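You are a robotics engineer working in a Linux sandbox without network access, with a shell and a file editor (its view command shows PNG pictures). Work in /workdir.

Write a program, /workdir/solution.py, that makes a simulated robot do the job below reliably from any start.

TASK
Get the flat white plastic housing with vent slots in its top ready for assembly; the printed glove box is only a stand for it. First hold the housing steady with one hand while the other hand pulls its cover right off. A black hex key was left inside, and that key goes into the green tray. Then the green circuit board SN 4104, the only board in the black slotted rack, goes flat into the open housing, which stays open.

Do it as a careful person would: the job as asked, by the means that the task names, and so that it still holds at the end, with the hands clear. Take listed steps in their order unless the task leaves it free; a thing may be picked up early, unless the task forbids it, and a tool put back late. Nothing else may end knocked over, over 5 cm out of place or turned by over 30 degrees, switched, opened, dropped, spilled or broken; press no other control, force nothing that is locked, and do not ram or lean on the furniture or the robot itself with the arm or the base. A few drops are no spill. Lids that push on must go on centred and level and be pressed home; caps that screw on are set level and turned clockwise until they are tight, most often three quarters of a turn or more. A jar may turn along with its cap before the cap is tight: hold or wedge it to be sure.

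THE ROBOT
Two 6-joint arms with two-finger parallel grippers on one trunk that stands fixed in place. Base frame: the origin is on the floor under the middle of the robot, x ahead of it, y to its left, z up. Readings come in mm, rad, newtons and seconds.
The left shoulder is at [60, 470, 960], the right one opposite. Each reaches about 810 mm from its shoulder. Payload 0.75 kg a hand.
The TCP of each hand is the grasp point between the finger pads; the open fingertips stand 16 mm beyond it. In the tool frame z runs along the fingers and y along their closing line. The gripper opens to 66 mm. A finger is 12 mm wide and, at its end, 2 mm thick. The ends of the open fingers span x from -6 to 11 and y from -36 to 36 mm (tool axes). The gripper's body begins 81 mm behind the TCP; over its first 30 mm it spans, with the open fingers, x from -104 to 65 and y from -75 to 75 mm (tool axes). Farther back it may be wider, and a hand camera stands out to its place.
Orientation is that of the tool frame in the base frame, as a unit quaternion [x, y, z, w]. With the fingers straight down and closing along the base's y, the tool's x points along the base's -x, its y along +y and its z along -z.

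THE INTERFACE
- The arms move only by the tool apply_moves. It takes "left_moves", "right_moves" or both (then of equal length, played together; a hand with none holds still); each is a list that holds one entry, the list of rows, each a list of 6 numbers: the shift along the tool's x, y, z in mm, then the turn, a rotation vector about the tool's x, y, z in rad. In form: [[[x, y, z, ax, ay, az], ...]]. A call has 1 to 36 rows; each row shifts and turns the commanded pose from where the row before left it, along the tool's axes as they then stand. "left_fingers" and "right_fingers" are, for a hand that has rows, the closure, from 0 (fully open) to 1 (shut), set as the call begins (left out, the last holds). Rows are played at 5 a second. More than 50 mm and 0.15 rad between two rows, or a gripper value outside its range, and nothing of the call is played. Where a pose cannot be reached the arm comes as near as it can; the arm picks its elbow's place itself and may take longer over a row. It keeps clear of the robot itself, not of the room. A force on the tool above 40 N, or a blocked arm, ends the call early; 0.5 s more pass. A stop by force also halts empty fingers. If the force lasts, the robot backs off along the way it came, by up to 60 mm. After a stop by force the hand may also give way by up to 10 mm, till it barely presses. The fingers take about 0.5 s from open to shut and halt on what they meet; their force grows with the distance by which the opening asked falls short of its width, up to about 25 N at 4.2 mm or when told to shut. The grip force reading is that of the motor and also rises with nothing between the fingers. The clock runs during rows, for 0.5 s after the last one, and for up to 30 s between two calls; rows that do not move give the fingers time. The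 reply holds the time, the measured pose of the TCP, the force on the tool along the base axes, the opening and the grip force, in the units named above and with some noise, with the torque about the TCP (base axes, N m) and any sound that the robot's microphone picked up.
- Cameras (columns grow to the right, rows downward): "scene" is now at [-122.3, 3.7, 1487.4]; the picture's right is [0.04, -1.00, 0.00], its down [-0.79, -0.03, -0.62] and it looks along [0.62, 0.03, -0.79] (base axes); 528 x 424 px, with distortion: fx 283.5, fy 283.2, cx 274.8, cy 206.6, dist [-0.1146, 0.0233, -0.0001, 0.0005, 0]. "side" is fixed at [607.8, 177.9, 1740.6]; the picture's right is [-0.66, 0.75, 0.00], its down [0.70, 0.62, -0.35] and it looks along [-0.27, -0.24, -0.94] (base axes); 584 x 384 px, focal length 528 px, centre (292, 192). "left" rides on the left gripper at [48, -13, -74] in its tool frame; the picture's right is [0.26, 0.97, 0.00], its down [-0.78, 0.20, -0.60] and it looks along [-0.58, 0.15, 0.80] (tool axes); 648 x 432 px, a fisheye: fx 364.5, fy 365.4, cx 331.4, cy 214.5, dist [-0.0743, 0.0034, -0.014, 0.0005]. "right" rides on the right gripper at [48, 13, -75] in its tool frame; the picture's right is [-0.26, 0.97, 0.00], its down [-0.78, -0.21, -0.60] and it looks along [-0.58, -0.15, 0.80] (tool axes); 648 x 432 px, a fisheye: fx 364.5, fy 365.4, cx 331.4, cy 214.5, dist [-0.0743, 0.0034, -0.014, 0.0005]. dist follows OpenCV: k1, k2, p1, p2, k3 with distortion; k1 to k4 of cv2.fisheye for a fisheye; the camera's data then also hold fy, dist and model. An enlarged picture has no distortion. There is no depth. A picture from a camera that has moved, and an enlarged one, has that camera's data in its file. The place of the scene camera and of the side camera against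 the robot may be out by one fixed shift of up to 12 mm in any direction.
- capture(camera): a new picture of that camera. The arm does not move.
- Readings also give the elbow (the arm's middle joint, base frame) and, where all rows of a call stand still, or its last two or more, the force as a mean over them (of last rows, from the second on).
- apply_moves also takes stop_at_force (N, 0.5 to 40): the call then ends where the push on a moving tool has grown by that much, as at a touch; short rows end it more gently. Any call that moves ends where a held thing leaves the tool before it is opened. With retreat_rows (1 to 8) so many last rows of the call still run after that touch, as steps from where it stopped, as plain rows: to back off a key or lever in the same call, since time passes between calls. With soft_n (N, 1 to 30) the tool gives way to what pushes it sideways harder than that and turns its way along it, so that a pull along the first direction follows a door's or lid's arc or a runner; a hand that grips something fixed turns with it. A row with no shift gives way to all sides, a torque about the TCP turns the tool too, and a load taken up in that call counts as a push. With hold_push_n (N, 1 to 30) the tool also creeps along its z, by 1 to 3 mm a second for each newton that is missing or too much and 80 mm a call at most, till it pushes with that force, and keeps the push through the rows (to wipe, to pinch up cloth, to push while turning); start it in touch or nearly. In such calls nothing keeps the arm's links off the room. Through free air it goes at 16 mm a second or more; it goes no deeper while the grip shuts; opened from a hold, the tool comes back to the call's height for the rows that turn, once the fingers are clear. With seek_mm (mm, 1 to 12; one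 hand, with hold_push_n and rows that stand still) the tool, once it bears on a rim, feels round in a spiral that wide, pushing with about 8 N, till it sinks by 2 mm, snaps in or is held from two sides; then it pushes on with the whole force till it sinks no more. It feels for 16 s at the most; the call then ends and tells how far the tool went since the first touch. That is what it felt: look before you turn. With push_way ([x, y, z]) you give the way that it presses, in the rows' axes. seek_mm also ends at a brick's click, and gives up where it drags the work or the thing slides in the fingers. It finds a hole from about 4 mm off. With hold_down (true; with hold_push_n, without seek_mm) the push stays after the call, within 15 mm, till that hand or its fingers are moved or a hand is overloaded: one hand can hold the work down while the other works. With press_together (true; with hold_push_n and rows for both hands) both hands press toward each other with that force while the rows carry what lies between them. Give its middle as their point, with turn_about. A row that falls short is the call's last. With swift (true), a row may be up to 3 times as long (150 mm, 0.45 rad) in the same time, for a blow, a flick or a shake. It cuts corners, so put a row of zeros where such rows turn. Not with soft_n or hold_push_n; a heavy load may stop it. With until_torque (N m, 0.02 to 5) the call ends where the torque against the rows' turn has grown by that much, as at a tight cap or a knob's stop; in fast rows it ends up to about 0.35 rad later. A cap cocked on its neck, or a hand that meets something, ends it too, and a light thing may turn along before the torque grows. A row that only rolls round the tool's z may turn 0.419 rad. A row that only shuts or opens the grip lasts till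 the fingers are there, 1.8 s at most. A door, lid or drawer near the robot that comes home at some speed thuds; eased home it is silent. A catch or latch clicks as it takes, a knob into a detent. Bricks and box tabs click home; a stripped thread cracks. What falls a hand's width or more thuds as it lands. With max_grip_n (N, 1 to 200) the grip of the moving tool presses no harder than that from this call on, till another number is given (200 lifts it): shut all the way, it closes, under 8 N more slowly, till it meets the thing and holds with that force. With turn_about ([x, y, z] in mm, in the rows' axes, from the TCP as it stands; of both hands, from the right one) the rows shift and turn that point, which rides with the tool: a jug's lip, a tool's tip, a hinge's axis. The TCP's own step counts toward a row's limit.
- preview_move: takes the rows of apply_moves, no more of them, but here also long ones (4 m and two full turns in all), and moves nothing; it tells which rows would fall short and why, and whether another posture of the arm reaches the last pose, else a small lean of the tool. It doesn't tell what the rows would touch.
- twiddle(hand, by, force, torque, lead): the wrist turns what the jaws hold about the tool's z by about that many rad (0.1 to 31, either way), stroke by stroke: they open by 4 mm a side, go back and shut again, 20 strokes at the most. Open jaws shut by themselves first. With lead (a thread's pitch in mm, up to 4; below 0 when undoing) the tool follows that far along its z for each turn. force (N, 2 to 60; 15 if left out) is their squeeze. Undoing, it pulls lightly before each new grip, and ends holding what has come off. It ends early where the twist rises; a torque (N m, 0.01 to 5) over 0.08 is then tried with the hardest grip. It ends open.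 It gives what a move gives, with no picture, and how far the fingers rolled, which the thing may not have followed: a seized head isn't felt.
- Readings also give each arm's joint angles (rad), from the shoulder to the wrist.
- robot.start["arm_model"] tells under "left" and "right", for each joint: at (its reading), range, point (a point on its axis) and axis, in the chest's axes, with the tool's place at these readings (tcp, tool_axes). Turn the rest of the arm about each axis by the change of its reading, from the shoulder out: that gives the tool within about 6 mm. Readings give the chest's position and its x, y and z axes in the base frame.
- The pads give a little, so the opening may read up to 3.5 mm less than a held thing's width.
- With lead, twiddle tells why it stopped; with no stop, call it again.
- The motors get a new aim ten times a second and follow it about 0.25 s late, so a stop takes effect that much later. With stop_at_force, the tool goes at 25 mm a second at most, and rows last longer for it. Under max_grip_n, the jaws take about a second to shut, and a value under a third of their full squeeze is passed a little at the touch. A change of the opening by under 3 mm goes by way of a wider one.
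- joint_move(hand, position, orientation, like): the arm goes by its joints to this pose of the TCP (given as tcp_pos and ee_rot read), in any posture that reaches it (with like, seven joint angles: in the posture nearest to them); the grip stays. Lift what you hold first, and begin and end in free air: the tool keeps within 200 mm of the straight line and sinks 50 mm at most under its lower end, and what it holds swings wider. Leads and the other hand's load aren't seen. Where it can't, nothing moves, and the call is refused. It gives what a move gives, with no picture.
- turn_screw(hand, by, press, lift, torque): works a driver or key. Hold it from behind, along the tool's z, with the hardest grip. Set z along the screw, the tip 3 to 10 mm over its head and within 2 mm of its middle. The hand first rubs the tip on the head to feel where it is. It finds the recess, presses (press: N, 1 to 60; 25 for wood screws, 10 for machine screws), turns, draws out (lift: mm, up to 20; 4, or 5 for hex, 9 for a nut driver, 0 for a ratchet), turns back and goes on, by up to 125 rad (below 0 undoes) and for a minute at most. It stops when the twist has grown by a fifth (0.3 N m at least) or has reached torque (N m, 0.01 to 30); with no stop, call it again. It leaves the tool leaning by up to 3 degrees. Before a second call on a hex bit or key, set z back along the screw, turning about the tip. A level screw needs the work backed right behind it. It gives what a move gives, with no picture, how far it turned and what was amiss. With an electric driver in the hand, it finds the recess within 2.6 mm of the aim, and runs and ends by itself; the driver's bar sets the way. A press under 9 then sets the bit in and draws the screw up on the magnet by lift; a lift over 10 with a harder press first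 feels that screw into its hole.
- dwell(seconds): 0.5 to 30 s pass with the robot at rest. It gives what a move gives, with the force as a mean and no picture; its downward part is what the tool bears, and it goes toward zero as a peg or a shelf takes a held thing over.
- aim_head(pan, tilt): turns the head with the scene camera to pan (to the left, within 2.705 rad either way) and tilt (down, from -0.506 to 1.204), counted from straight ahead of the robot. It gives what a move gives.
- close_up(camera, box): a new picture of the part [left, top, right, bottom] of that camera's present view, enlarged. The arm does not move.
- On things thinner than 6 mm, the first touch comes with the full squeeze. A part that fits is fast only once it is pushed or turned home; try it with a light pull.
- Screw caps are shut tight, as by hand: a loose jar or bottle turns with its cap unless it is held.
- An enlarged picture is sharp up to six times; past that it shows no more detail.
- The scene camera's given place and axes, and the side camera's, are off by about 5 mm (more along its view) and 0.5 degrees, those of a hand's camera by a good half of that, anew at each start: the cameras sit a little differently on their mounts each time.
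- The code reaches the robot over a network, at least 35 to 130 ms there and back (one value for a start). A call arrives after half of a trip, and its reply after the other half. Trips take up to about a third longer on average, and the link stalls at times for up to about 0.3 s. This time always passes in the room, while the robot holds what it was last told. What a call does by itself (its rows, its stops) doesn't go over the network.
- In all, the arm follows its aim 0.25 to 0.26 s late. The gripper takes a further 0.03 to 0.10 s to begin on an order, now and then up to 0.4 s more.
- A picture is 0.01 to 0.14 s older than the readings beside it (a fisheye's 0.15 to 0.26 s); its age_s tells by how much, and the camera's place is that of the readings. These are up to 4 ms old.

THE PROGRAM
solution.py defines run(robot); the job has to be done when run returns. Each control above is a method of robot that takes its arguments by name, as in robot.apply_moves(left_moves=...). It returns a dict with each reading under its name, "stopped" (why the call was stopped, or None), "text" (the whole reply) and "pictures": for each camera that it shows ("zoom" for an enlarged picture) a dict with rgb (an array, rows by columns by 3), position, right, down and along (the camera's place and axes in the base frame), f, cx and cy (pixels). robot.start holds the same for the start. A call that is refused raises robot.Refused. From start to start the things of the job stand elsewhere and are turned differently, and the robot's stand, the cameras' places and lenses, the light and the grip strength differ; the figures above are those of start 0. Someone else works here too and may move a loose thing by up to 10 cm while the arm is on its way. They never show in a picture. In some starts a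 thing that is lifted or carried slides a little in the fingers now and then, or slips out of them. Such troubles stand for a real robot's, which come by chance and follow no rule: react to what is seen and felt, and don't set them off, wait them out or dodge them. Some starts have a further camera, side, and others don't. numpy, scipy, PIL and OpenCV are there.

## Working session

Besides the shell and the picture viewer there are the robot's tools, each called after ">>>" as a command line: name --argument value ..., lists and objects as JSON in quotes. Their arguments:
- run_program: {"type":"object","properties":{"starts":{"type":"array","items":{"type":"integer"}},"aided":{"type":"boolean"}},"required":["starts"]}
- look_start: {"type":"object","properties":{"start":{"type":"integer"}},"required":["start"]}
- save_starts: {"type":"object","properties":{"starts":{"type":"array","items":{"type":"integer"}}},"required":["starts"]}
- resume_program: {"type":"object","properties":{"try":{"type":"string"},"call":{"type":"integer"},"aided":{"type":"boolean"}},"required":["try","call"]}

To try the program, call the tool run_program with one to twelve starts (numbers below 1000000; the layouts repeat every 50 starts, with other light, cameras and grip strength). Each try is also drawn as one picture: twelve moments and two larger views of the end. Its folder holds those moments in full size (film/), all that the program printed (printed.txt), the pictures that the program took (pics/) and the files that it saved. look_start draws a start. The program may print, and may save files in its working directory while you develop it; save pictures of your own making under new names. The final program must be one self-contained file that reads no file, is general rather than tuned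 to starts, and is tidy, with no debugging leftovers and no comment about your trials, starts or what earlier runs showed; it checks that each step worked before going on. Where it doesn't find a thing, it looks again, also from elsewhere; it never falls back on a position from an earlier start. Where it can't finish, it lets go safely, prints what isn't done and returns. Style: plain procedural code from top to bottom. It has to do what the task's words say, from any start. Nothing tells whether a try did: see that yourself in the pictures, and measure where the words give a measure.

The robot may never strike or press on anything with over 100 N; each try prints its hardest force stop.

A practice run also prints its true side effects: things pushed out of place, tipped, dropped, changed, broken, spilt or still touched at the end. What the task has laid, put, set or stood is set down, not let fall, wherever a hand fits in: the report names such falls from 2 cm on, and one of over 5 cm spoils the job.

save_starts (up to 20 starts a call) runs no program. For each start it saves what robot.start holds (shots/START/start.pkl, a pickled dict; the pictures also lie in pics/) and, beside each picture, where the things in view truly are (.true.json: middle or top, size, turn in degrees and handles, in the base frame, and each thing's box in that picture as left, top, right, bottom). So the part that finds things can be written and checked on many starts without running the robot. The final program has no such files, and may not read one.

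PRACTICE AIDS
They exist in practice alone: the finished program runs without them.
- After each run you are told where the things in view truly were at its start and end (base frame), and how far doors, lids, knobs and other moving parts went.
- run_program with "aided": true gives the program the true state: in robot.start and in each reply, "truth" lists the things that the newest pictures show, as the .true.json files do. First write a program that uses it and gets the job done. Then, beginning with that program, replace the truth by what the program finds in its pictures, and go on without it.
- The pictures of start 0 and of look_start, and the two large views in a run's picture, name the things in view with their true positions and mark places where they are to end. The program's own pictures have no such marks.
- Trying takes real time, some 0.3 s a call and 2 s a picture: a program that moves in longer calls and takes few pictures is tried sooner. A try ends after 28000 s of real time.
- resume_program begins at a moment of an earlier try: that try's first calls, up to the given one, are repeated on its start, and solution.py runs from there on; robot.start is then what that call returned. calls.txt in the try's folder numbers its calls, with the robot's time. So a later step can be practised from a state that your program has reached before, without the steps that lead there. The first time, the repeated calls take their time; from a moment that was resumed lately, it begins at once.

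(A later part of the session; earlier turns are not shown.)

```bash
cd /workdir; cat src/p1.py
```

```text
# ---------------------------------------------------------------- pictures

def project(camera, points):
    x, y, z = at(inv(camera['pose']), np.atleast_2d(points)).T
    k = camera.get('dist')
    if camera.get('model') == 'fisheye':
        radius = np.hypot(x, y) + 1e-9
        angle = np.arctan2(radius, z)
        scale = angle * np.polyval([k[3], k[2], k[1], k[0], 1], np.minimum(angle, 1.2) ** 2) / radius
    else:
        scale = 1 / np.maximum(z, 1e-3)
        if k is not None:
            scale = scale * np.polyval([k[4], k[1], k[0], 1], np.minimum((x * x + y * y) * scale ** 2, 2.5))
    return np.column_stack([camera['cx'] + camera['f'] * x * scale,
                            camera['cy'] + camera.get('fy', camera['f']) * y * scale])


def as_camera(picture):
    axes = np.column_stack([picture['right'], picture['down'], picture['along']])
    return dict(picture, pose=pose(axes, picture['position']), grey=picture['rgb'].astype(np.float32).mean(2))


def placed(name, camera):
    """The camera at its present place; that of a hand follows from the hand's corrected pose."""
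    return dict(camera, pose=hand_pose(name) @ ARMS[name]['mount']) if name in ARMS else camera


def capture(name):
    STATE['lenses'][name] = as_camera(STATE['robot'].capture(camera=name)['pictures'][name])
    return placed(name, STATE['lenses'][name])


def close_up(name, centre, radius):
    """An enlarged picture of what lies within radius of centre, or None if that is out of view."""
    lens = placed(name, STATE['lenses'][name])
    middle = project(lens, centre)[0]
    half = lens['f'] * np.arctan(radius / norm(centre - lens['pose'][:3, 3]))
    size = np.array(lens['rgb'].shape[1::-1])
    box = np.concatenate([np.clip(middle - half, 0, size), np.clip(middle + half, 0, size)])
    if min(box[2:] - box[:2]) < 20:
        return None
    reply = STATE['robot'].close_up(camera=name, box=[int(edge) for edge in box])
    return placed(name, as_camera(reply['pictures']['zoom']))


def plan_view(camera, frame, half, scale, layer='grey'):
    """The picture redrawn on the frame's xy plane, scale pixels to the mm: rows along its x, columns along its y."""
    steps = (np.arange(int(2 * half * scale)) + 0.5) / scale - half
    x, y = np.meshgrid(steps, steps, indexing='ij')
    pixels = project(camera, at(frame, np.column_stack([x.ravel(), y.ravel(), 0 * x.ravel()])))
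    return cv2.remap(camera[layer], np.clip(pixels, -9, 9999).astype(np.float32).reshape(*x.shape, 2), None,
                     cv2.INTER_LINEAR)


def plan_points(frame, half, scale, cells):
    cells = np.atleast_2d(cells)
    return at(frame, np.column_stack([(cells + 0.5) / scale - half, np.zeros(len(cells))]))


def disc(pixels):
    return cv2.getStructuringElement(cv2.MORPH_ELLIPSE, (int(pixels) | 1,) * 2)


# ---------------------------------------------------------------- fitting a thing's edges to a picture

def edge(start, end, bright, step=3.0, trim=0.0):
    """Samples of a straight edge: point, direction, and the side that is brighter."""
    start, end = np.array(start, float), np.array(end, float)
    length, way = norm(end - start), unit(end - start)
    along = np.linspace(trim, length - trim, int((length - 2 * trim) / step) + 2)
    return np.column_stack([start + along[:, None] * way, np.tile([*way, *bright], (len(along), 1))])


def rectangle(x0, x1, y0, y1, z, inside, step, trim):
    """The edges of a rectangle that is brighter (inside 1) or darker (-1) than its surroundings."""
    sides = [([x0, y0, z], [x0, y1, z], X), ([x1, y0, z], [x1, y1, z], -X),
             ([x0, y0, z], [x1, y0, z], Y), ([x0, y1, z], [x1, y1, z], -Y)]
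    return np.vstack([edge(a, b, inside * way, step, min(trim, norm(np.subtract(b, a)) / 2.2)) for a, b, way in sides])


def seek_edges(camera, frame, edges, reach, either=False):
    """Looks across each sample for the strongest step in brightness within reach (mm)."""
    pixels = project(camera, at(frame, edges[:, :3]))
    along = project(camera, at(frame, edges[:, :3] + 0.1 * edges[:, 3:6])) - pixels
    along /= norm(along, axis=1, keepdims=True) + 1e-12
    across = along[:, ::-1] * [-1, 1]
    per_mm = 10 * ((project(camera, at(frame, edges[:, :3] + 0.1 * edges[:, 6:9])) - pixels) * across).sum(1)
    across *= np.sign(per_mm)[:, None]
    span = np.clip(reach * np.abs(per_mm), 1.5, 40)[:, None]
    steps = np.arange(-np.ceil(span.max()) - 2, np.ceil(span.max()) + 2.1, 0.5)
    lines = pixels[:, None] + steps[None, :, None] * across[:, None]
    profile = sum(map_coordinates(camera['grey'], (lines + aside * along[:, None]).T[::-1], order=1, cval=np.nan).T
                  for aside in (-1.5, 0, 1.5)) / 3
    slope = np.nan_to_num(2 * gaussian_filter1d(profile, 1.6, axis=1, order=1))
    slope = np.where(np.reshape(either, (-1, 1)), np.abs(slope), slope)
    peaks = (slope >= np.roll(slope, 1, 1)) & (slope >= np.roll(slope, -1, 1)) & (np.abs(steps) <= span)
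    best = np.clip(np.where(peaks, slope * (1 - 0.5 * (steps / span) ** 2), 0).argmax(1), 1, len(steps) - 2)
    before, top, after = (slope[np.arange(len(edges)), best + i] for i in (-1, 0, 1))
    offset = steps[best] + 0.25 * (before - after) / np.minimum(before - 2 * top + after, -1e-9)
    seen = peaks[np.arange(len(edges)), best] & (top > 1.2) & (np.abs(per_mm) > 0.25)
    return pixels + offset[:, None] * across, across, seen


def fit_pose(camera, frame, points, pixels, across, spread, stiffness):
    """Moves the frame till its points show at the pixels, measured across; stiffness holds back turns and shifts."""
    moved = np.zeros(6)
    for _ in range(6):
        world = at(frame, points)
        shown = project(camera, world)
        miss = ((pixels - shown) * across).sum(1)
        slope = np.column_stack([((project(camera, world + 0.01 * way) - shown) * across).sum(1) * 100
                                 for way in (X, Y, Z)])
        jacobian = np.hstack([np.cross(world - frame[:3, 3], slope), slope])
        weight = 1 / (1 + (miss / spread) ** 2) ** 2
        change = np.linalg.solve(jacobian.T @ (jacobian * weight[:, None]) + np.diag(stiffness),
                                 jacobian.T @ (weight * miss) - stiffness * moved)
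        moved += change
        frame = pose(Rotation.from_rotvec(change[:3]).as_matrix() @ frame[:3, :3], frame[:3, 3] + change[3:])
    return frame, miss


FREE = np.array([30, 30, 30, 1e-3, 1e-3, 1e-3])
HARDLY_TURNED = np.array([1e4, 1e4, 1e4, 0.05, 0.05, 0.05])
LEVEL = np.array([1e9, 1e9, 300, 0.05, 0.05, 0.05])
ON_THE_LEVEL = np.array([1e9, 1e9, 300, 0.05, 0.05, 1e5])
SHIFTED_ONLY = np.array([1e9, 1e9, 1e9, 0.05, 0.05, 1e5])


def fit_edges(camera, frame, edges, reaches, stiffness=FREE, either=False):
    """Refines a pose by its edges. Returns it with the share of the samples in view that lie on an edge."""
    for reach in reaches:
        pixels, across, seen = seek_edges(camera, frame, edges, reach, either)
        if seen.sum() < 12:
            return frame, 0.0
        per_mm = camera['f'] / norm(frame[:3, 3] - camera['pose'][:3, 3])
        frame, miss = fit_pose(camera, frame, edges[seen, :3], pixels[seen], across[seen],
                               max(0.4, 0.25 * reach * per_mm), stiffness)
    in_view = np.all((pixels > 0) & (pixels < camera['grey'].shape[::-1]), axis=1)
    return frame, float((np.abs(miss) < max(1.0, 0.3 * per_mm)).sum() / max(in_view.sum(), 0.4 * len(edges)))


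def contrast(camera, frame, edges, shifts, limit):
    """For each shift of the frame, the mean step in brightness over its edges."""
    sides = []
    for side in (1, -1):
        points = at(frame, edges[:, :3] + side * edges[:, 6:9])[None] + shifts[:, None]
        pixels = project(camera, points.reshape(-1, 3))
        sides.append(map_coordinates(camera['grey'], pixels.T[::-1], order=1, cval=np.nan).reshape(len(shifts), -1))
    return np.clip(np.nan_to_num(sides[0] - sides[1]), -limit / 3, limit).mean(1)


def ridges(view, scale, width):
    """How much brighter each pixel is than the ground beside it, for things narrower than width."""
    grey = cv2.GaussianBlur(view.astype(np.float32).min(2), (0, 0), 0.5 * scale)
    return cv2.morphologyEx(grey, cv2.MORPH_TOPHAT, disc(width * scale))


def match_boxes(camera, plane, half, scale, features, boxes, headings):
    """Where on the plane a pattern of boxes (x0, x1, y0, y1, z, colour) matches the features best: score and pose."""
    layers = cv2.GaussianBlur(features(plan_view(camera, plane, half, scale, 'rgb'), scale), (0, 0), 1.5 * scale)
    sight = at(inv(plane), camera['pose'][:3, 3])
    results = []
    for angle in headings:
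        corners = [np.array([[x0, y0, z], [x0, y1, z], [x1, y1, z], [x1, y0, z]]) @ turn(Z, angle).T
                   - z * sight / sight[2] for x0, x1, y0, y1, z, _ in boxes]
        middle = int((np.abs(corners).max() + 4) * scale)
        pattern = np.zeros((2 * middle + 1, 2 * middle + 1, *layers.shape[2:]), np.uint8)
        for box, points in zip(boxes, corners):
            cv2.fillConvexPoly(pattern, (16 * (points[:, 1::-1] * scale + middle)).astype(np.int32), box[5], shift=4)
        pattern = cv2.GaussianBlur(pattern.astype(np.float32), (0, 0), 1.5 * scale)
        scores = cv2.matchTemplate(layers, pattern, cv2.TM_CCOEFF_NORMED)
        scores[cv2.matchTemplate(layers, pattern, cv2.TM_CCOEFF) < 0.02 * pattern.var() * pattern.size] = 0
        cell = np.add(np.unravel_index(scores.argmax(), scores.shape), middle)
        results.append((scores.max(), pose(plane[:3, :3] @ turn(Z, angle), plan_points(plane, half, scale, cell)[0])))
    return max(results, key=lambda result: result[0])


# ---------------------------------------------------------------- the hand's own fingers

FINGER_EDGES = np.vstack([line for side in (-1, 1) for line in (
    edge([-6.1, side * 33.2, -4], [-17, side * 36.05, -36], [-0.5, -0.8 * side, 0], 2),
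    edge([5.45, side * 36, -3], [10, side * 45.25, -25], [0.7, 0, 0.7], 2),
    edge([-3, side * 32.95, 0], [3, side * 32.95, 0], [0, -0.9 * side, 0.4], 1.5))])


def calibrate_mount(hand, picture):
    """Sets the camera's place on the hand by where the open fingers show. Tells whether they showed well."""
    camera = dict(picture, pose=ARMS[hand]['mount'], grey=60 * np.log(picture['grey'] + 15))
    steps = np.arange(-8, 8.1, 0.8)
    shifts = np.array([[a, b, c] for a in steps for b in steps for c in np.arange(-9, 9.1, 1.5)])
    shifts = shifts @ camera['pose'][:3, :3].T
    fingers = pose(origin=shifts[contrast(camera, pose(), FINGER_EDGES, shifts, 30).argmax()])
    fingers, share = fit_edges(camera, fingers, FINGER_EDGES, (1.5, 1, 0.7), HARDLY_TURNED)
    if share > 0.85:
        ARMS[hand]['mount'] = inv(fingers) @ camera['pose']
    return share > 0.85


# ---------------------------------------------------------------- the cover

HALF_DEPTH, HALF_WIDTH, WALL = 64.0, 71.5, 4.0
TRAY_HALF, TRAY_HEIGHT, TRAY_FLOOR, RACK_HEIGHT = 72.0, 25.0, 4.0, 60.0
RIM_Z, FLOOR_Z, STAND_Z, BENCH_Z = -6.0, -30.0, -34.0, -100.0
SLOT_ENDS = np.array([[x, y, 0] for y in np.arange(-30, 31, 6) for x in (-5, 45)])
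SLOT_EDGES = np.vstack([rectangle(-5, 45, y - 1, y + 1, 0, -1, 6, 2) for y in SLOT_ENDS[::2, 1]])
COVER_EDGES = np.vstack([SLOT_EDGES, rectangle(-63.5, 63.5, -71, 71, -0.7, 1, 4, 6)])


def find_slot_ends(camera, plane, half, scale=2):
    """The ends of eleven evenly spaced thin dark bars on a bright ground, or None."""
    view = cv2.GaussianBlur(plan_view(camera, plane, half, scale), (0, 0), 0.45 * scale)
    ground = cv2.morphologyEx(view, cv2.MORPH_CLOSE, disc(5 * scale))
    for level in (0.06, 0.03, 0.1, 0.015):
        dark = (ground - view > level * ground) & (ground > 90)
        _, labels, stats, _ = cv2.connectedComponentsWithStats(dark.astype(np.uint8))
        bars = []
        for label in np.flatnonzero((stats[:, 4] > 30 * scale ** 2) & (stats[:, 4] < 300 * scale ** 2)):
            cells = np.argwhere(labels == label)
            spread, ways = np.linalg.eigh(np.cov(cells.T / scale))
            way = ways[:, 1] * np.sign(ways[0, 1] + 1e-9)
            along = (cells - cells.mean(0)) @ way
            if 36 < np.ptp(along) / scale < 68 and spread[0] < 2.2:
                bars.append(plan_points(plane, half, scale, cells.mean(0) + np.outer([along.min(), along.max()], way)))
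        for bar in bars:
            way = unit(bar[1] - bar[0])
            offsets = np.mean(bars, 1) - bar.mean(0)
            aside = offsets @ np.cross(plane[:3, 2], way)
            row = np.flatnonzero((np.abs(offsets @ way) < 12) & (aside > -1) & (aside < 78))
            row = row[np.argsort(aside[row])]
            if len(row) == 11 and np.ptp(np.diff(aside[row])) < 2.5:
                return np.array(bars)[row].reshape(-1, 3)
    return None


def find_cover(camera, guess, half=140):
    """The pose of the middle of the cover's top, by its vent slots and outline, or None."""
    ends = None if camera is None else find_slot_ends(camera, guess, half)
    if ends is None:
        return None
    way = unit((ends[1::2] - ends[::2]).mean(0))
    axes = np.column_stack([way, np.cross(guess[:3, 2], way), guess[:3, 2]])
    cover = pose(axes, ends.mean(0) - axes @ SLOT_ENDS.mean(0))
    cover, _ = fit_pose(camera, cover, np.tile(SLOT_ENDS, (2, 1)), np.tile(project(camera, ends), (2, 1)),
                        np.repeat(np.eye(2), len(ends), 0), 1e3, FREE * 10)
    cover, share = fit_edges(camera, cover, SLOT_EDGES, (2, 1.2))
    return fit_edges(camera, cover, COVER_EDGES, (2.5, 1.5, 1))[0] if share > 0.4 else None


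# ---------------------------------------------------------------- the open housing

def rim_outline(inset, inside):
    """The edges of the housing's outline with its round corners, drawn in by inset."""
    x, y, radius = HALF_DEPTH - 8, HALF_WIDTH - 8, 8 - inset
    corners = [[*np.sign(way) * [x, y, 0] + radius * way + Z * RIM_Z, *np.cross(Z, way), *-inside * way]
               for way in turn(Z[None] * np.arange(0.5, 12)[:, None], 30) @ X]
    return np.vstack([rectangle(-x - radius, x + radius, -y - radius, y + radius, RIM_Z, inside, 3, radius), corners])


RIM_EDGES = np.vstack([rim_outline(0.3, 1), rim_outline(WALL, -1)])
RIGHT_WALL_EDGES = edge([-52, WALL - HALF_WIDTH, RIM_Z], [52, WALL - HALF_WIDTH, RIM_Z], -Y)


def find_right_wall(camera, housing, stiffness=ON_THE_LEVEL):
    """The housing's pose by the inner edge of the wall that the pushed cover has laid bare, or None."""
    if camera is None:
        return None
    edges = RIGHT_WALL_EDGES
    shifts = np.outer(np.arange(-10, 10.1, 0.5), housing[:3, 1])
    housing = shifted(housing, shifts[contrast(camera, housing, edges, shifts, 60).argmax()])
    housing, share = fit_edges(camera, housing, edges, (2.5, 1.5, 1), stiffness + [0, 0, 0, 1e3, 0, 0])
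    STATE['dbg'] = share
    return housing if share > 0.35 else None


def find_rim(camera, guess, slack):
    """The open housing's pose, level and at the height of the guess, by the edges of its white rim, or None."""
    if camera is None:
        return None
    view = plan_view(camera, shifted(guess, Z * RIM_Z), slack + 100, 1)
    white = np.percentile(view, 98)
    slopes = np.dstack(np.gradient(cv2.GaussianBlur(np.maximum(view, 0.8 * white), (0, 0), 0.9)))
    matches = []
    for angle in np.arange(-12, 12.1, 1.5) if slack > 20 else (-1.5, 0, 1.5):
        scores = 0
        for sample in RIM_EDGES.reshape(-1, 3, 3) @ turn(Z, angle).T:
            row, column = (sample[0, :2] + 100).astype(int)
            steps = slopes[row:row + 2 * slack + 1, column:column + 2 * slack + 1] @ sample[2, :2]
            scores = scores + np.clip(steps, -3, 3) + 0.3 * steps * (1 + 4 * (abs(sample[2, 0] * sample[2, 1]) > 0.1))
        shift = np.subtract(np.unravel_index(scores.argmax(), scores.shape), slack)
        matches.append((scores.max() / len(RIM_EDGES), guess @ pose(turn(Z, angle), [*shift, 0])))
    score, housing = max(matches, key=lambda match: match[0])
    housing, share = fit_edges(camera, housing, RIM_EDGES, (1.5, 1.2, 1), ON_THE_LEVEL)
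    STATE['dbg'] = round(float(score), 2), round(share, 2)
    return housing if score > 1 else None


# ---------------------------------------------------------------- the key, the tray and room on the bench

KEY_EDGES = np.vstack([line for side in (-1, 1) for line in (
    edge([-22, 2.7 * side, 0], [55, 2.7 * side, 0], side * Y), edge([2.7 * side - 34, 12, 0], [2.7 * side - 34, 30, 0], side * X, 2))]
    + [edge([58, -1, 0], [58, 1, 0], X, 0.7), edge([-35, 32.5, 0], [-33, 32.5, 0], Y, 0.7)])
KEY_MIDDLE = np.array([10.5, 15, 0])


def fit_key(camera, guess, stiffness=ON_THE_LEVEL):
    """The key's pose within some mm of the guess, or None."""
    if camera is None:
        return None
    steps = np.arange(-8, 8.1, 1.0)
    shifts = np.array([[x, y, 0] for x in steps for y in steps])
    key = shifted(guess, shifts[contrast(camera, guess, KEY_EDGES, shifts, 40).argmax()])
    key, share = fit_edges(dict(camera, grey=camera['rgb'].max(2).astype(np.float32)), key, KEY_EDGES, (4, 3, 2, 1.5), stiffness)
    STATE['dbg'] = share
    return key if share > 0.4 else None


def find_key(camera, floor, within, stiffness=ON_THE_LEVEL):
    """The key's pose, or None. Its origin is on the long arm beside the centre of mass, its x runs to that arm's end."""
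    if camera is None:
        return None
    half, scale = within + 60, 2
    plane = shifted(floor, Z * 2.5)
    view = cv2.GaussianBlur(plan_view(camera, plane, half, scale, 'rgb').max(2).astype(np.float32), (0, 0), 1)
    ground = cv2.morphologyEx(view, cv2.MORPH_CLOSE, disc(14 * scale))
    _, labels, stats, _ = cv2.connectedComponentsWithStats((view < 0.65 * ground).astype(np.uint8))
    for label in np.flatnonzero((stats[:, 4] > 300 * scale ** 2) & (stats[:, 4] < 1500 * scale ** 2)):
        points = (np.argwhere(labels == label) + 0.5) / scale - half
        bands = []
        for angle in range(180):
            aside = points @ turn(Z, angle)[:2, 1]
            counts = np.convolve(np.bincount((2 * (aside - aside.min())).astype(int)), np.ones(14), 'same')
            bands.append((counts.max(), angle, aside.min() + counts.argmax() / 2))
        _, angle, middle = max(bands)
        along, aside = (points @ turn(Z, angle)[:2, :2]).T
        arm = np.abs(aside - middle) < 5
        if np.abs(points.mean(0)).max() < within and 60 < np.ptp(along[arm]) < 125 and 0.5 < arm.mean() < 0.97:
            ahead, left = np.sign(along[arm].mean() - along.mean()), np.sign(aside.mean() - aside[arm].mean())
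            origin = [np.median(along[~arm]) + 34 * ahead, aside[arm].mean(), 0]
            key = fit_key(camera, plane @ pose(turn(Z, angle)) @ pose(np.diag([ahead, left, ahead * left]), origin), stiffness)
            if key is not None:
                return key
    return None


def greenness(view):
    red, green, blue = cv2.GaussianBlur(view.astype(np.float32), (0, 0), 1).transpose(2, 0, 1)
    return (green - np.maximum(red, blue)) / (green + 20)


def find_tray(camera, plane, half):
    """The pose of the middle of the green tray's rim, taken to lie in the plane, or None."""
    if camera is None:
        return None
    green = greenness(plan_view(camera, plane, half, 1, 'rgb')) > 0.2
    green = cv2.morphologyEx(cv2.medianBlur(green.astype(np.uint8), 5), cv2.MORPH_CLOSE, disc(27))
    _, labels, stats, _ = cv2.connectedComponentsWithStats(green)
    for label in 1 + np.argsort(-stats[1:, 4])[:3]:
        middle, size, angle = cv2.minAreaRect(np.argwhere(labels == label))
        STATE['dbg'] = round(size[0]), round(size[1]), int(stats[label, 4])
        if 120 < min(size) and max(size) < 195 and stats[label, 4] > 11000:
            return pose(plane[:3, :3] @ turn(Z, angle), plan_points(plane, half, 1, middle)[0])
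    return None


def bench_room(camera, plane, half, scale):
    """For each cell of the plan view, how far the bare bench reaches round it. The plane's origin is on the bench."""
    view = cv2.GaussianBlur(plan_view(camera, plane, half, scale, 'rgb').astype(np.float32), (0, 0), 2.5 * scale)
    smooth = (cv2.morphologyEx(np.log(view + 20), cv2.MORPH_GRADIENT, disc(3)).max(2) < 0.06) & (view.min(2) > 50)
    _, labels = cv2.connectedComponents(smooth.astype(np.uint8), connectivity=4)
    near = norm(np.indices(smooth.shape) / scale - half, axis=0) < 220
    bench = labels == np.bincount(labels[near & smooth], minlength=2).argmax()
    bench = cv2.morphologyEx(bench.astype(np.uint8), cv2.MORPH_CLOSE, disc(14 * scale))
    return cv2.distanceTransform(np.pad(bench, 1), cv2.DIST_L2, 5)[1:-1, 1:-1] / scale


# ---------------------------------------------------------------- the circuit board

BOARD_DEPTH, BOARD_WIDTH, BOARD_THICKNESS = 55.0, 62.5, 1.6
BOARD_OUTLINE = rectangle(-BOARD_DEPTH, BOARD_DEPTH, -BOARD_WIDTH, BOARD_WIDTH, 0, 1, 4, 9)
SHIELDS = [(-46.1, -15.7, y - 17.06, y + 17.06) for y in (-22, 18.06)]
SHIELD_WINDOWS = [(x, x + 12.05, y, y + 13.9) for x0, _, y0, _ in SHIELDS
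                  for x in (x0 + 2.1, x0 + 16.25) for y in (y0 + 2.1, y0 + 18.1)]
LABEL = (-10.8, -1.6, -40.1, -9.9)
CAN_EDGES = np.array([[x + 3.2 * way[0], y + 3.2 * way[1], 11, *np.cross(Z, way), *-way]
                      for x, y in ((12, 36), (35, 43), (15, -46)) for way in turn(Z[None] * np.arange(8)[:, None], 45) @ X])
BOARD_EDGES = np.vstack([BOARD_OUTLINE, CAN_EDGES, rectangle(*LABEL, 0, 1, 3, 1.5)]
                        + [rectangle(*shield, 3.8, 1, 3, 2) for shield in SHIELDS]
                        + [rectangle(*window, 3.8, -1, 4, 3) for window in SHIELD_WINDOWS])
BOARD_BOXES = ([(*shield, 4, (200, 0)) for shield in SHIELDS] + [(*window, 4, (0, 0)) for window in SHIELD_WINDOWS]
               + [(*LABEL, 0, (150, 0)), (-32, -8, 45, 54, 5, (200, 0)),
                  (3, 19, 7.5, 16.5, 8, (0, 250)), (4.5, 21.5, -10, -2, 8, (0, 250))])


def board_features(view, scale):
    red, green, blue = view.astype(np.float32).transpose(2, 0, 1)
    yellow = np.clip((np.minimum(red, green) - blue) / (green + 30) - 0.15, 0, 0.35) / 0.35
    return np.dstack([2 * np.minimum(ridges(view, scale, 13), 100), 250 * yellow])


def find_board(camera, guess, half, rises=(0,), headings=range(0, 360, 8), stiffness=FREE):
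    """The pose of the middle of the board's top, by its shield frames, label and yellow capacitors, or None."""
    def match(planes, half, scale, headings):
        return max((match_boxes(camera, plane, half, scale, board_features, BOARD_BOXES, headings) for plane in planes),
                   key=lambda result: result[0])

    if camera is None:
        return None
    _, board = match([guess @ pose(origin=Z * rise) for rise in rises], half, 0.8, headings)
    sight = (board[:3, 3] - camera['pose'][:3, 3]) / 30
    score, board = match([shifted(board, step * sight) for step in range(-2, 3)], 90, 1.2, range(-4, 5, 2))
    either = np.arange(len(BOARD_EDGES)) < len(BOARD_OUTLINE)
    fits = [fit_edges(camera, board, BOARD_EDGES, (2.5, 2.5, 2, 1.2, 1.2), stiffness, either)]
    for lean in (24, 12, 9, 9, 6, 6, 4) if stiffness is FREE and score > 0.38 else ():
        if fits[-1][1] > 0.8:
            break
        leaning = [board @ pose(turn(axis, angle)) for axis in (X, Y) for angle in (-lean, lean)] + [board]
        better = match([shifted(plane, lean / 9 * step * sight) for plane in leaning for step in (-1, -0.5, 0, 0.5, 1)],
                       90, 1, np.linspace(-lean, lean, 2 * (lean // 8) + 3))
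        if better[0] > score + 0.002:
            score, board = better
            fits.append(fit_edges(camera, board, BOARD_EDGES, (2.5, 2.5, 2, 1.2, 1.2), stiffness, either))
    board, share = max(fits, key=lambda fit: fit[1])
    STATE['dbg'] = round(float(score), 2), round(share, 2), len(fits)
    return board if score > 0.4 and share > 0.3 else None
```

```bash
cd /workdir; cat src/p3.py src/exp.py src/dev.py sv.py
```

```text
# ---------------------------------------------------------------- looking round

def set_up(robot):
    STATE.update(robot=robot, reply=robot.start, heard=[], floor=shoulder('left')[2],
                 lenses={name: as_camera(picture) for name, picture in robot.start['pictures'].items()})
    for hand in SIDE:
        joints = read_joints(hand)
        ARMS[hand] = dict(order=joints + JOINT_SAG, aim=joints, way=np.zeros(6, int), stiction=np.zeros(2), loaded=False, closure=0.0,
                          twist=np.eye(3), offset=np.zeros(3), mount=inv(read_pose(hand)) @ STATE['lenses'][hand]['pose'])


def park(hand):
    travel(hand, pose(pointing(0, 90), [230, -560 * SIDE[hand], 1120]))


def calibrate_hand(hand):
    """Looks at the open fingers, from further places if the ground behind them is too dark."""
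    park(hand)
    brightest = 0
    for ahead, inward in ((0, 0), (40, -60), (40, 90), (80, 200)):
        move(hand, pose(pointing(0, 90), [230 + ahead, (inward - 560) * SIDE[hand], 1120]), width=OPENING)
        picture = capture(hand)
        brightest = np.maximum(brightest, picture['grey'])
        if calibrate_mount(hand, dict(picture, grey=brightest)):
            park(hand)
            return
    raise RuntimeError(f'the {hand} camera does not show its fingers')


def survey_housing():
    """Enlarges the brightest patches within reach till one shows the vent slots."""
    plane = pose(origin=[430, 0, shoulder('left')[2] - 60])
    for head_tilt in (0.85, 0.7, 1.0):
        STATE['robot'].aim_head(pan=0.0, tilt=head_tilt)
        whiteness = cv2.blur(plan_view(capture('scene'), plane, 300, 0.25, 'rgb').min(2).astype(np.float32), (24, 24))
        for _ in range(6):
            cell = np.unravel_index(whiteness.argmax(), whiteness.shape)
            guess = pose(origin=plan_points(plane, 300, 0.25, np.array(cell))[0])
            cover = find_cover(close_up('scene', guess[:3, 3], 140), guess)
            if cover is not None:
                return levelled(cover)
            cv2.circle(whiteness, cell[::-1], 28, 0, -1)
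    raise RuntimeError('the housing with its vent slots is not in sight')


def scene_close_up(centre, radius):
    """Turns the head to a place and enlarges it."""
    way = centre - STATE['lenses']['scene']['pose'][:3, 3]
    STATE['robot'].aim_head(pan=float(np.arctan2(way[1], way[0])), tilt=float(np.arctan2(-way[2], norm(way[:2]))))
    capture('scene')
    return close_up('scene', centre, radius)


def survey_tray(housing):
    for aside, half in ((270, 260), (100, 520)):
        plane = shifted(housing, [0, aside, BENCH_Z + TRAY_HEIGHT / 2])
        tray = find_tray(scene_close_up(plane[:3, 3], half), plane, half)
        if tray is not None:
            return shifted(tray, Z * TRAY_HEIGHT / 2)
    raise RuntimeError('the green tray is not in sight')


def survey_board(housing):
    """The board's pose by the scene camera, looked for ever more widely on the right hand's side, or None."""
    for ahead, aside, half in ((30, -290, 280), (0, -100, 280), (0, -480, 280)):
        plane = shifted(housing, [ahead, aside, BENCH_Z + RACK_HEIGHT / 2])
        camera = scene_close_up(plane[:3, 3], half)
        board = find_board(camera, plane, half + 30)
        if board is not None:
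            return board, camera
    raise RuntimeError('the circuit board is not in sight')


def view_poses(hand, axes, target, floor):
    """Hand poses with these axes, above floor, from which the camera sees the target past the fingers."""
    for aside in (0, -14, 14, -26, 26):
        for ahead in (17, 10, 26, 36):
            for distance in (200, 170, 150, 230, 260):
                sight = axes @ unit([-np.tan(np.radians(ahead)), np.tan(np.radians(aside - 7 * SIDE[hand])), 1])
                view = pose(axes, target - distance * sight - axes @ ARMS[hand]['mount'][:3, 3])
                if view[2, 3] > floor:
                    yield view


def go_to_view(hand, axes, target, floor, width=OPENING, load=NOTHING):
    for reach in (570, FULL_REACH - 6):
        view = first_reachable(hand, view_poses(hand, axes[:3, :3], target, floor), reach)
        if view is not None:
            return travel(hand, view, width, load)
    raise RuntimeError(f'the {hand} hand cannot get a view of {target.round()}')


def level_by(hand, seen, height=None, known_heading=None):
    """Corrects the hand's readings by a thing that lies level. Returns the thing's pose after that."""
    arm, tip = ARMS[hand], hand_pose(hand)[:3, 3]
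    axes = turn(Z, heading(seen) if known_heading is None else known_heading)
    origin = tip + axes @ seen[:3, :3].T @ (seen[:3, 3] - tip)
    arm['twist'] = axes @ seen[:3, :3].T @ arm['twist']
    if height is not None:
        arm['offset'] = arm['offset'] + Z * (height - origin[2])
        origin[2] = height
    return pose(axes, origin)


def wall_axes(pitch, lean):
    """Fingers astride a wall that runs along x, dipping by pitch in its plane and leaning across it; camera on top."""
    return turn(X, lean) @ pointing(0, pitch, 180)


def lowest_corner(axes):
    return 4.85 * abs(axes[2, 0])


def housing_boxes(housing, thing, margin=3):
    """What the fingers have to keep out of: for a thing in the housing all but the well, else the housing and its stand."""
    top = RIM_Z + margin
    if np.all(np.abs((inv(housing) @ thing)[:2, 3]) < [HALF_DEPTH, HALF_WIDTH]):
        x, y, far = HALF_DEPTH - WALL - margin, HALF_WIDTH - WALL - margin, 200
        return [(housing, -far, -x, -far, far, top), (housing, x, far, -far, far, top),
                (housing, -far, far, -far, -y, top), (housing, -far, far, y, far, top)]
    x, y = HALF_DEPTH + margin, HALF_WIDTH + margin
    return [(housing, -x, x, -y, y, top), (housing, -x - 10, x + 10, -y - 60, y + 60, STAND_Z)]


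def run(robot):
    set_up(robot)
    for hand in SIDE: calibrate_hand(hand)
    housing=open_housing(survey_housing())
    WATCH[1]='hex key'
    housing=move_key(housing)
    WATCH[1]='circuit board'
    move_board(housing)
    keep('end',scene_close_up(housing[:3,3]+Y*130,250))


import sys, pickle, traceback, time
np.set_printoptions(precision=1,suppress=True,linewidth=220)
TRUTH={}; SAVED=[]
def upd(r):
    for t in r.get('truth',[]): TRUTH[t['name']]=t
def tr(*names):
    return ' '.join(f"{n.split()[-1]}:{[int(v) for v in TRUTH[n]['centre']]}/{TRUTH[n]['yaw']:.0f}/{TRUTH[n]['tilt']}" for n in names if n in TRUTH)
def fmt(T): return None if T is None else f'{T[:3,3]} h{heading(T):.1f} t{tilt(T):.1f}'
WATCH=['board housing','housing cover']
class Spy:
    def __init__(s,r): s.r=r; s.start=r.start; s.Refused=r.Refused; s.n=0; upd(r.start)
    def __getattr__(s,name):
        def f(**k):
            r=getattr(s.r,name)(**k); s.n+=1; upd(r)
            if name in('capture','close_up'): print(f'#{s.n}',name,k)
            return r
        return f
_drive=drive
JL=[]
def drive(hand,path,width=None,pressing=False,rest=1):
    q0=read_joints(hand); o0=ARMS[hand]['order'].copy()
    n=len(STATE['heard']); ok=_drive(hand,path,width,pressing,rest); r=STATE['reply']
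    span=norm(at(read_pose(hand),-WRIST_TO_TIP)-shoulder(hand))
    print(f"#{STATE['robot'].n} {r['time_s']:.0f}s {hand[0]}{'P' if pressing else ''} n{len(path)} {tip(hand)} lag{forward(hand,ARMS[hand]['aim'])[:3,3]-read_pose(hand)[:3,3]} d{span:.0f} F{norm(r[hand+'_force']):.0f} op{opening(hand)}/{r[hand+'_finger_force']:.0f}",tr(*WATCH),*STATE['heard'][n:],(r['stopped'] or '')[:90],'REACH' if 'out of reach' in r['text'] else '')
    JL.append(dict(hand=hand,raw=np.delete(r[hand+'_joint angles'],2),q0=q0,o0=o0,q=read_joints(hand),o=ARMS[hand]['order'].copy(),aim=ARMS[hand]['aim'].copy(),way=ARMS[hand]['way'].copy(),n=len(path),p=pressing,ok=ok))
    return ok
def keep(tag,camera,**k):
    SAVED.append(dict(tag=tag,cam={a:b for a,b in camera.items() if a!='grey'},truth=dict(TRUTH),hands={h:hand_pose(h) for h in ARMS},**k))
def _wrap(name):
    f=globals()[name]
    def g(camera,*a,**k):
        r=f(camera,*a,**k)
        if camera is not None:
            T=r if isinstance(r,np.ndarray) and r.shape==(4,4) else None
            print('  ',len(SAVED),name,fmt(T) if T is not None else r,str(STATE.pop('dbg',''))[:60].replace('np.float32','').replace('np.float64','')); keep(name,camera,seen=T,args=a,result=r)
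        return r
    globals()[name]=g
for _n in [n for n in list(globals()) if (n.startswith('find_') or n=='fit_key') and n not in ('find_slot_ends',)]: _wrap(_n)
_run=run
def run(robot):
    out=sys.stdout; sys.stdout=open('log.txt','w'); t=time.time()
    try: _run(Spy(robot))
    except Exception: traceback.print_exc(file=sys.stdout); print(traceback.format_exc()[-150:],file=out)
    finally:
        print('real time',time.time()-t); sys.stdout.close(); sys.stdout=out; pickle.dump(SAVED,open('saved.pkl','wb')); pickle.dump(JL,open('jl.pkl','wb'))
import sys,pickle
from core import *
from mos import mos
def load(run): 
    L=pickle.load(open(f'/workdir/runs/{run}/saved.pkl','rb'))
    for e in L: e['cam']['grey']=e['cam']['rgb'].astype(np.float32).mean(2)
    return L
def draw(c,T=None,E=None,col=(255,0,0),im=None):
    im=np.ascontiguousarray(c['rgb'].copy()) if im is None else im
    if T is not None:
        for u in project(c,at(T,E[:,:3])): 
            if abs(u).max()<5000: cv2.circle(im,(int(round(u[0])),int(round(u[1]))),1,col,-1)
    return im
if __name__=='__main__':
    L=load(sys.argv[1]); print([(i,e['tag']) for i,e in enumerate(L)])
    L=[L[int(i)] for i in sys.argv[4:]] or L
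    mos([draw(e['cam'],e.get('seen',e.get('guess')),e.get('E',COVER_EDGES)) for e in L],int(sys.argv[2]),'a.png',float(sys.argv[3]))
```

```bash
cd /workdir; sed -n 1,290p src/p4.py
```

```text
# ---------------------------------------------------------------- taking the cover off

BRACE_AXES = pointing(-90, 33, 180)
SLIDE = 28


def look_at_cover(hand, axes, guess, known_heading=None):
    """The cover's pose as the hand sees it with these axes. Looks till the correction to the hand is small."""
    cover, radius = None, 110
    for _ in range(5):
        go_to_view(hand, axes, at(guess, [10, 0, 0]), guess[2, 3] + 45)
        seen = find_cover(close_up(hand, guess[:3, 3], radius), guess, radius + 30)
        if seen is None:
            radius = 220
            continue
        cover = level_by(hand, seen, STATE.get('top'), known_heading)
        STATE.update(top=cover[2, 3], floor=cover[2, 3] + 35)
        if radius == 110 and tilt(inv(cover) @ seen) < 1 and norm(cover[:2, 3] - guess[:2, 3]) < 25:
            break
        guess, radius, known_heading = cover, 110, None
    if cover is None:
        raise RuntimeError(f'the {hand} camera does not find the cover')
    return cover


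def brace(housing):
    """Sets both left fingertips against the housing's left wall, under the cover. Returns their place."""
    target = housing @ pose(BRACE_AXES, [0, HALF_WIDTH + 3, STAND_Z + 7.5])
    move('left', shifted(target, [0, 18, 22]), width=56)
    move('left', shifted(target, [0, 8, 1]), 10, 2.5)
    move('left', target, 5, [3, 1.5, 1.5])
    return target[:3, 3]


def withdraw_brace():
    shift_hand('left', [0, 30, 2], 10)
    shift_hand('left', [0, 10, 70])


def push_axes(housing):
    options = [housing @ pose(wall_axes(pitch, lean), [0, -HALF_WIDTH - 10, 0])
               for lean in (0, 8, 16, 24, 32) for pitch in (80, 70, 60, 50, 45)]
    for reach in (535, 555, 580):
        option = first_reachable('right', options, reach, [25 * Y])
        if option is not None:
            return option[:3, :3]
    raise RuntimeError('the housing is out of reach')


def approach_edge(cover, axes, height):
    """Sets the right fingertips before the cover's right edge, height above the rim. Returns the pose of the touch."""
    touch = pose(axes, at(cover, [0, -HALF_WIDTH, RIM_Z + height + lowest_corner(axes)]) - 4 * Y)
    move('right', shifted(touch, [0, -16, 25]), width=3)
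    move('right', shifted(touch, [0, -12, 0]), 8, [4, 3, 1.5])
    move('right', shifted(touch, [0, -3, 0]), 4, [3, 2, 0.9])
    return touch


def unlatch(touch, braced):
    """Pushes the cover's edge, with the left hand holding against it. Tells whether the fingertips got on."""
    outward = unit((touch[:3, 3] - shoulder('right')) * [1, 1, 0])
    yielding = unit(Y - 0.7 * outward * outward[1])
    for _ in range(16):
        advance = tip('right') - touch[:3, 3]
        if advance[1] > 9 or lag('right')[1] > 22:
            break
        nudge('right', 2.5 * yielding - X * np.clip(0.6 * advance[0], -1.5, 1.5))
        given = (tip('left') - braced) * [1, 1, 0]
        if norm(given) > 1.2:
            nudge('left', np.clip(-0.7 * given, -2, 2))
    got_on = (tip('right') - touch[:3, 3])[1] > 9
    if not got_on:
        shift_hand('right', -3 * Y)
    move('left', pose(aimed_pose('left'), braced + 20 * Y), 5)
    return got_on


def slide_cover(housing, touch, distance, expected):
    """Pushes the loose cover along the rim, then looks. Returns the poses of the housing (or None) and the cover."""
    if distance:
        move('right', shifted(touch, Y * distance), 3, [6, 2.5, 6])
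    shift_hand('right', [0, -4, 0])
    shift_hand('right', [0, -3, 50])
    cover = look_at_cover('right', wall_grip(housing), shifted(housing, Y * expected))
    return find_right_wall(close_up('right', housing[:3, 3], 110), housing), cover


def wall_grip(housing, depth=13):
    options = [housing @ pose(wall_axes(pitch, lean), [-25, WALL / 2 - HALF_WIDTH, RIM_Z - depth])
               for lean, pitch in ((0, 80), (0, 70), (0, 60), (3, 60), (4, 52), (5, 45), (5, 40))]
    for reach in (550, 570, 590):
        grip = first_reachable('right', options, reach, [25 * Z])
        if grip is not None:
            return shifted(grip, Z * lowest_corner(grip))
    raise RuntimeError("the housing's wall is out of reach")


def overhang(housing, cover):
    return 0 if housing is None else (inv(housing) @ cover)[1, 3]


def loosen_cover(housing):
    """Unlatches the cover against the left hand and slides it aside. Returns both poses as the right hand sees them."""
    height, known_heading = 2.5, heading(housing)
    for _ in range(6):
        seen_left = look_at_cover('left', housing[:3, :3] @ BRACE_AXES, housing, known_heading)
        braced = brace(seen_left)
        axes = push_axes(seen_left)
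        housing = look_at_cover('right', axes, seen_left, known_heading)
        known_heading = None
        if norm((housing - seen_left)[:2, 3]) < 25:
            touch = approach_edge(housing, axes, height)
            distance = SLIDE * unlatch(touch, braced)
            bare, cover = slide_cover(housing, touch, distance, distance)
            for _ in range(3):
                if 8 < overhang(bare, cover) < SLIDE - 5:
                    touch = approach_edge(cover, axes, height)
                    bare, cover = slide_cover(bare, touch, SLIDE + 1 - overhang(bare, cover), SLIDE)
            if overhang(bare, cover) > 15:
                return bare, cover
            height += -2 if distance else 2
        withdraw_brace()
        park('right')
    raise RuntimeError('the cover does not come loose')


def hold_housing(housing):
    """Pinches the bare right wall, after a look from close by. Returns the housing's pose."""
    for _ in range(4):
        travel('right', shifted(wall_grip(housing), Z * 36), 12)
        seen = find_right_wall(close_up('right', at(housing, [-10, -HALF_WIDTH, RIM_Z]), 60), housing, SHIFTED_ONLY)
        housing = housing if seen is None else seen
        grip = wall_grip(housing)
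        move('right', shifted(grip, Z * 22), 8, [4, 1.2, 3])
        move('right', grip, 5)
        if tip('right')[2] < grip[2, 3] + 8 and 0.3 < set_fingers('right', 0) < WALL + 3:
            return housing
        set_fingers('right', 12)
        shift_hand('right', Z * 25)
    raise RuntimeError("the right hand gets no hold of the housing's wall")


def cover_rest(spot, azimuth, roll, depth, slope, pitch, width, back=0):
    """The left hand's pose under the near edge of the cover, whose far edge is on the bench and which slopes so."""
    axes, way, length = pointing(azimuth, pitch, roll), turn(Z, azimuth) @ X, 2 * HALF_WIDTH - depth
    edge_place = spot + way * (HALF_WIDTH - back) + turn(Z, azimuth) @ turn(Y, slope) @ [-length, 0, 0] + 2 * Z
    return pose(axes, edge_place + axes[:, 1] * np.sign(axes[2, 1]) * width / 2)


def choose_cover_spot(tray, roll, half=380, scale=0.5):
    """A bare place on the bench, and the way the hand has to point, for laying the cover down."""
    plane = pose(origin=tray[:3, 3] - Z * TRAY_HEIGHT)
    room = bench_room(scene_close_up(plane[:3, 3] + 100 * Y, half), plane, half, scale)
    cells = np.argwhere(room[::5, ::5] > 98) * 5
    spots = plan_points(plane, half, scale, cells)
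    costs = norm(spots - plane[:3, 3], axis=1) - 4 * np.minimum(room[tuple(cells.T)], 125)
    for least_room in (50, 0):
        for index in np.argsort(costs):
            for azimuth in (-90, -75, -60, -45, -30, -15, 0):
                behind = cells[index] - 170 * scale * turn(Z, azimuth)[:2, 0]
                rests = [shifted(cover_rest(spots[index], azimuth, roll, 15, 32, 32, 3), Z * 70),
                         cover_rest(spots[index], azimuth, roll, 15, 0, 50, 60, 35)]
                if map_coordinates(room, behind[:, None], order=0)[0] >= least_room and strain('left', *rests) < 50:
                    return spots[index], azimuth
    raise RuntimeError('there is no room on the bench for the cover')


def pinch_cover(cover, depth, roll):
    """Grips the cover's overhang with the left hand. Returns the hand's pose, or None if it got no hold."""
    pinch = cover @ pose(pointing(-90, 8, roll), [0, HALF_WIDTH - depth, -3])
    travel('left', shifted(pinch, [0, depth + 30, 50]), width=30)
    move('left', shifted(pinch, [0, depth + 12, 0]), 12, 3)
    move('left', pinch, 6, 3)
    if 2.5 < set_fingers('left', 0) < 9:
        return pinch
    set_fingers('left', 30)
    withdraw_brace()
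    return None


def lay_cover(spot, azimuth, roll, depth):
    """Sets the far edge on the bench, then lowers the near edge on the lower finger and draws that out."""
    corners = np.array([[x, 0, z] for x in (-HALF_DEPTH, HALF_DEPTH) for z in (0, 2 * HALF_WIDTH - depth)])
    touch = cover_rest(spot, azimuth, roll, depth, 32, 32, 3)
    travel('left', pose(pointing(azimuth, 12, roll), touch[:3, 3] + Z * 75), load=corners, step=15)
    move('left', shifted(touch, Z * 25), 12, 3)
    move('left', touch, 5)
    for width in (14, 30, 60):
        set_fingers('left', width, 2)
    press_to('left', cover_rest(spot, azimuth, roll, depth, 12, 42, 60), 6)
    press_to('left', cover_rest(spot, azimuth, roll, depth, 1, 50, 60, 6), 5)
    press_to('left', cover_rest(spot, azimuth, roll, depth, 0.5, 50, 60, 35), 4)
    shift_hand('left', Z * 120, 25)


def release_housing(housing):
    """Draws the housing a little toward the arm that would otherwise have to stretch, and lets it go."""
    right, left = (norm((housing[:3, 3] - shoulder(hand))[:2]) for hand in ('right', 'left'))
    shift = (np.clip(right - 630, 0, 36) * unit([-0.45, -0.9, 0]) if right > left
             else np.clip(left - 640, 0, 36) * unit([-0.45, 0.9, 0]))
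    if norm(shift) > 5:
        press_to('right', shifted(hand_pose('right'), shift), 4)
    set_fingers('right', 14)
    shift_hand('right', Z * 50, 10)
    park('right')
    return shifted(housing, shift)


def open_housing(housing, roll=90):
    """Takes the cover off the held housing and lays it on the bench. Returns the housing's pose."""
    housing, cover = loosen_cover(housing)
    depth = min(overhang(housing, cover) - 5, 20)
    housing = hold_housing(housing)
    withdraw_brace()
    park('left')
    spot, azimuth = choose_cover_spot(survey_tray(housing), roll)
    for _ in range(3):
        cover = look_at_cover('left', BRACE_AXES, cover)
        pinch = pinch_cover(cover, depth, roll)
        if pinch is not None:
            break
    else:
        raise RuntimeError('the left hand gets no hold of the cover')
    for pull, step in (([0, 25, 8], 5), ([0, 60, 45], 8), ([0, 150, 55], 15)):
        move('left', shifted(pinch, pull), step)
    lay_cover(spot, azimuth, roll, depth)
    return release_housing(housing)


# ---------------------------------------------------------------- the hex key

def look_at_housing(hand, axes, guess):
    """The open housing's pose as the hand sees it with these axes, and the picture."""
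    housing, slack = None, 20
    for _ in range(4):
        go_to_view(hand, axes, at(guess, [0, 0, -15]), guess[2, 3] + 40)
        camera = close_up(hand, guess[:3, 3], 90 + slack)
        seen = find_rim(camera, guess, slack)
        if seen is None:
            slack = 110
            continue
        housing = level_by(hand, seen, STATE['top'])
        if slack == 20 and tilt(seen) < 1.5 and abs(seen[2, 3] - STATE['top']) < 5:
            break
        guess, slack = housing, 20
    if housing is None:
        raise RuntimeError(f'the {hand} camera does not find the open housing')
    return housing, placed(hand, camera)


KEY_GRIPS = [((x, 0, 0), 0, abs(x) / 3) for x in (0, 12, -14, 26, 40)] + [((-34, 24, 0), 1, 20)]


def key_grip(key, boxes):
    """The easiest pose for the left hand astride an arm of the key and clear of the boxes, and the opening for it."""
    options = sorted((doubt + 1.5 * abs(skew) + ((pitch - 75) / 6) ** 2 + 2 * abs(lean) + 2 * (20 - width),
                      place, axis, back + skew, pitch, lean, width) for place, axis, doubt in KEY_GRIPS
                     for back in (0, 180) for skew in (0, 10, -10, 20, -20) for lean in (0, 10, -10)
                     for pitch in (45, 52, 60, 70, 80, 90, 100, 110, 120, 130) for width in (20, 14))
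    best, least = None, np.inf
    for cost, place, axis, azimuth, pitch, lean, width in options:
        if cost > least:
            break
        arm = key[:3, axis]
        axes = turn(arm, lean) @ pointing(np.degrees(np.arctan2(arm[1], arm[0])) + azimuth, pitch, 180)
        grip = pose(axes, at(key, place) + Z * (lowest_corner(axes) + abs(axes[2, 1]) * width / 2 - 2.5))
        cost += 15 * intrusion(at(grip, hand_points(width)), boxes)
        cost += (strain('left', grip, shifted(grip, Z * 70)) / 10) ** 2 if cost < least else 0
        best, least = ((grip, width), cost) if cost < least else (best, least)
    if least > 220:
        raise RuntimeError('the key lies where the hand cannot grip it')
    return best


def looking_down(place, aside=0):
    """Axes in which the left hand easily looks at a place."""
    options = [pose(pointing(aside - 90, pitch, 180), place + [0, 50, 60]) for pitch in (70, 60, 50, 40)]
    easy = first_reachable('left', options, 570)
    return options[-1] if easy is None else easy


def look_for_key(axes, housing, tray):
    """The poses of the housing and the key, which is sought in the housing, beside it and in the tray."""
    housing, camera = look_at_housing('left', axes, housing)
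    key = find_key(camera, shifted(housing, Z * FLOOR_Z), HALF_WIDTH - 10)
    for part in (0.5, 1):
        place = (1 - part) * housing[:3, 3] + part * tray[:3, 3]
        if key is None:
```

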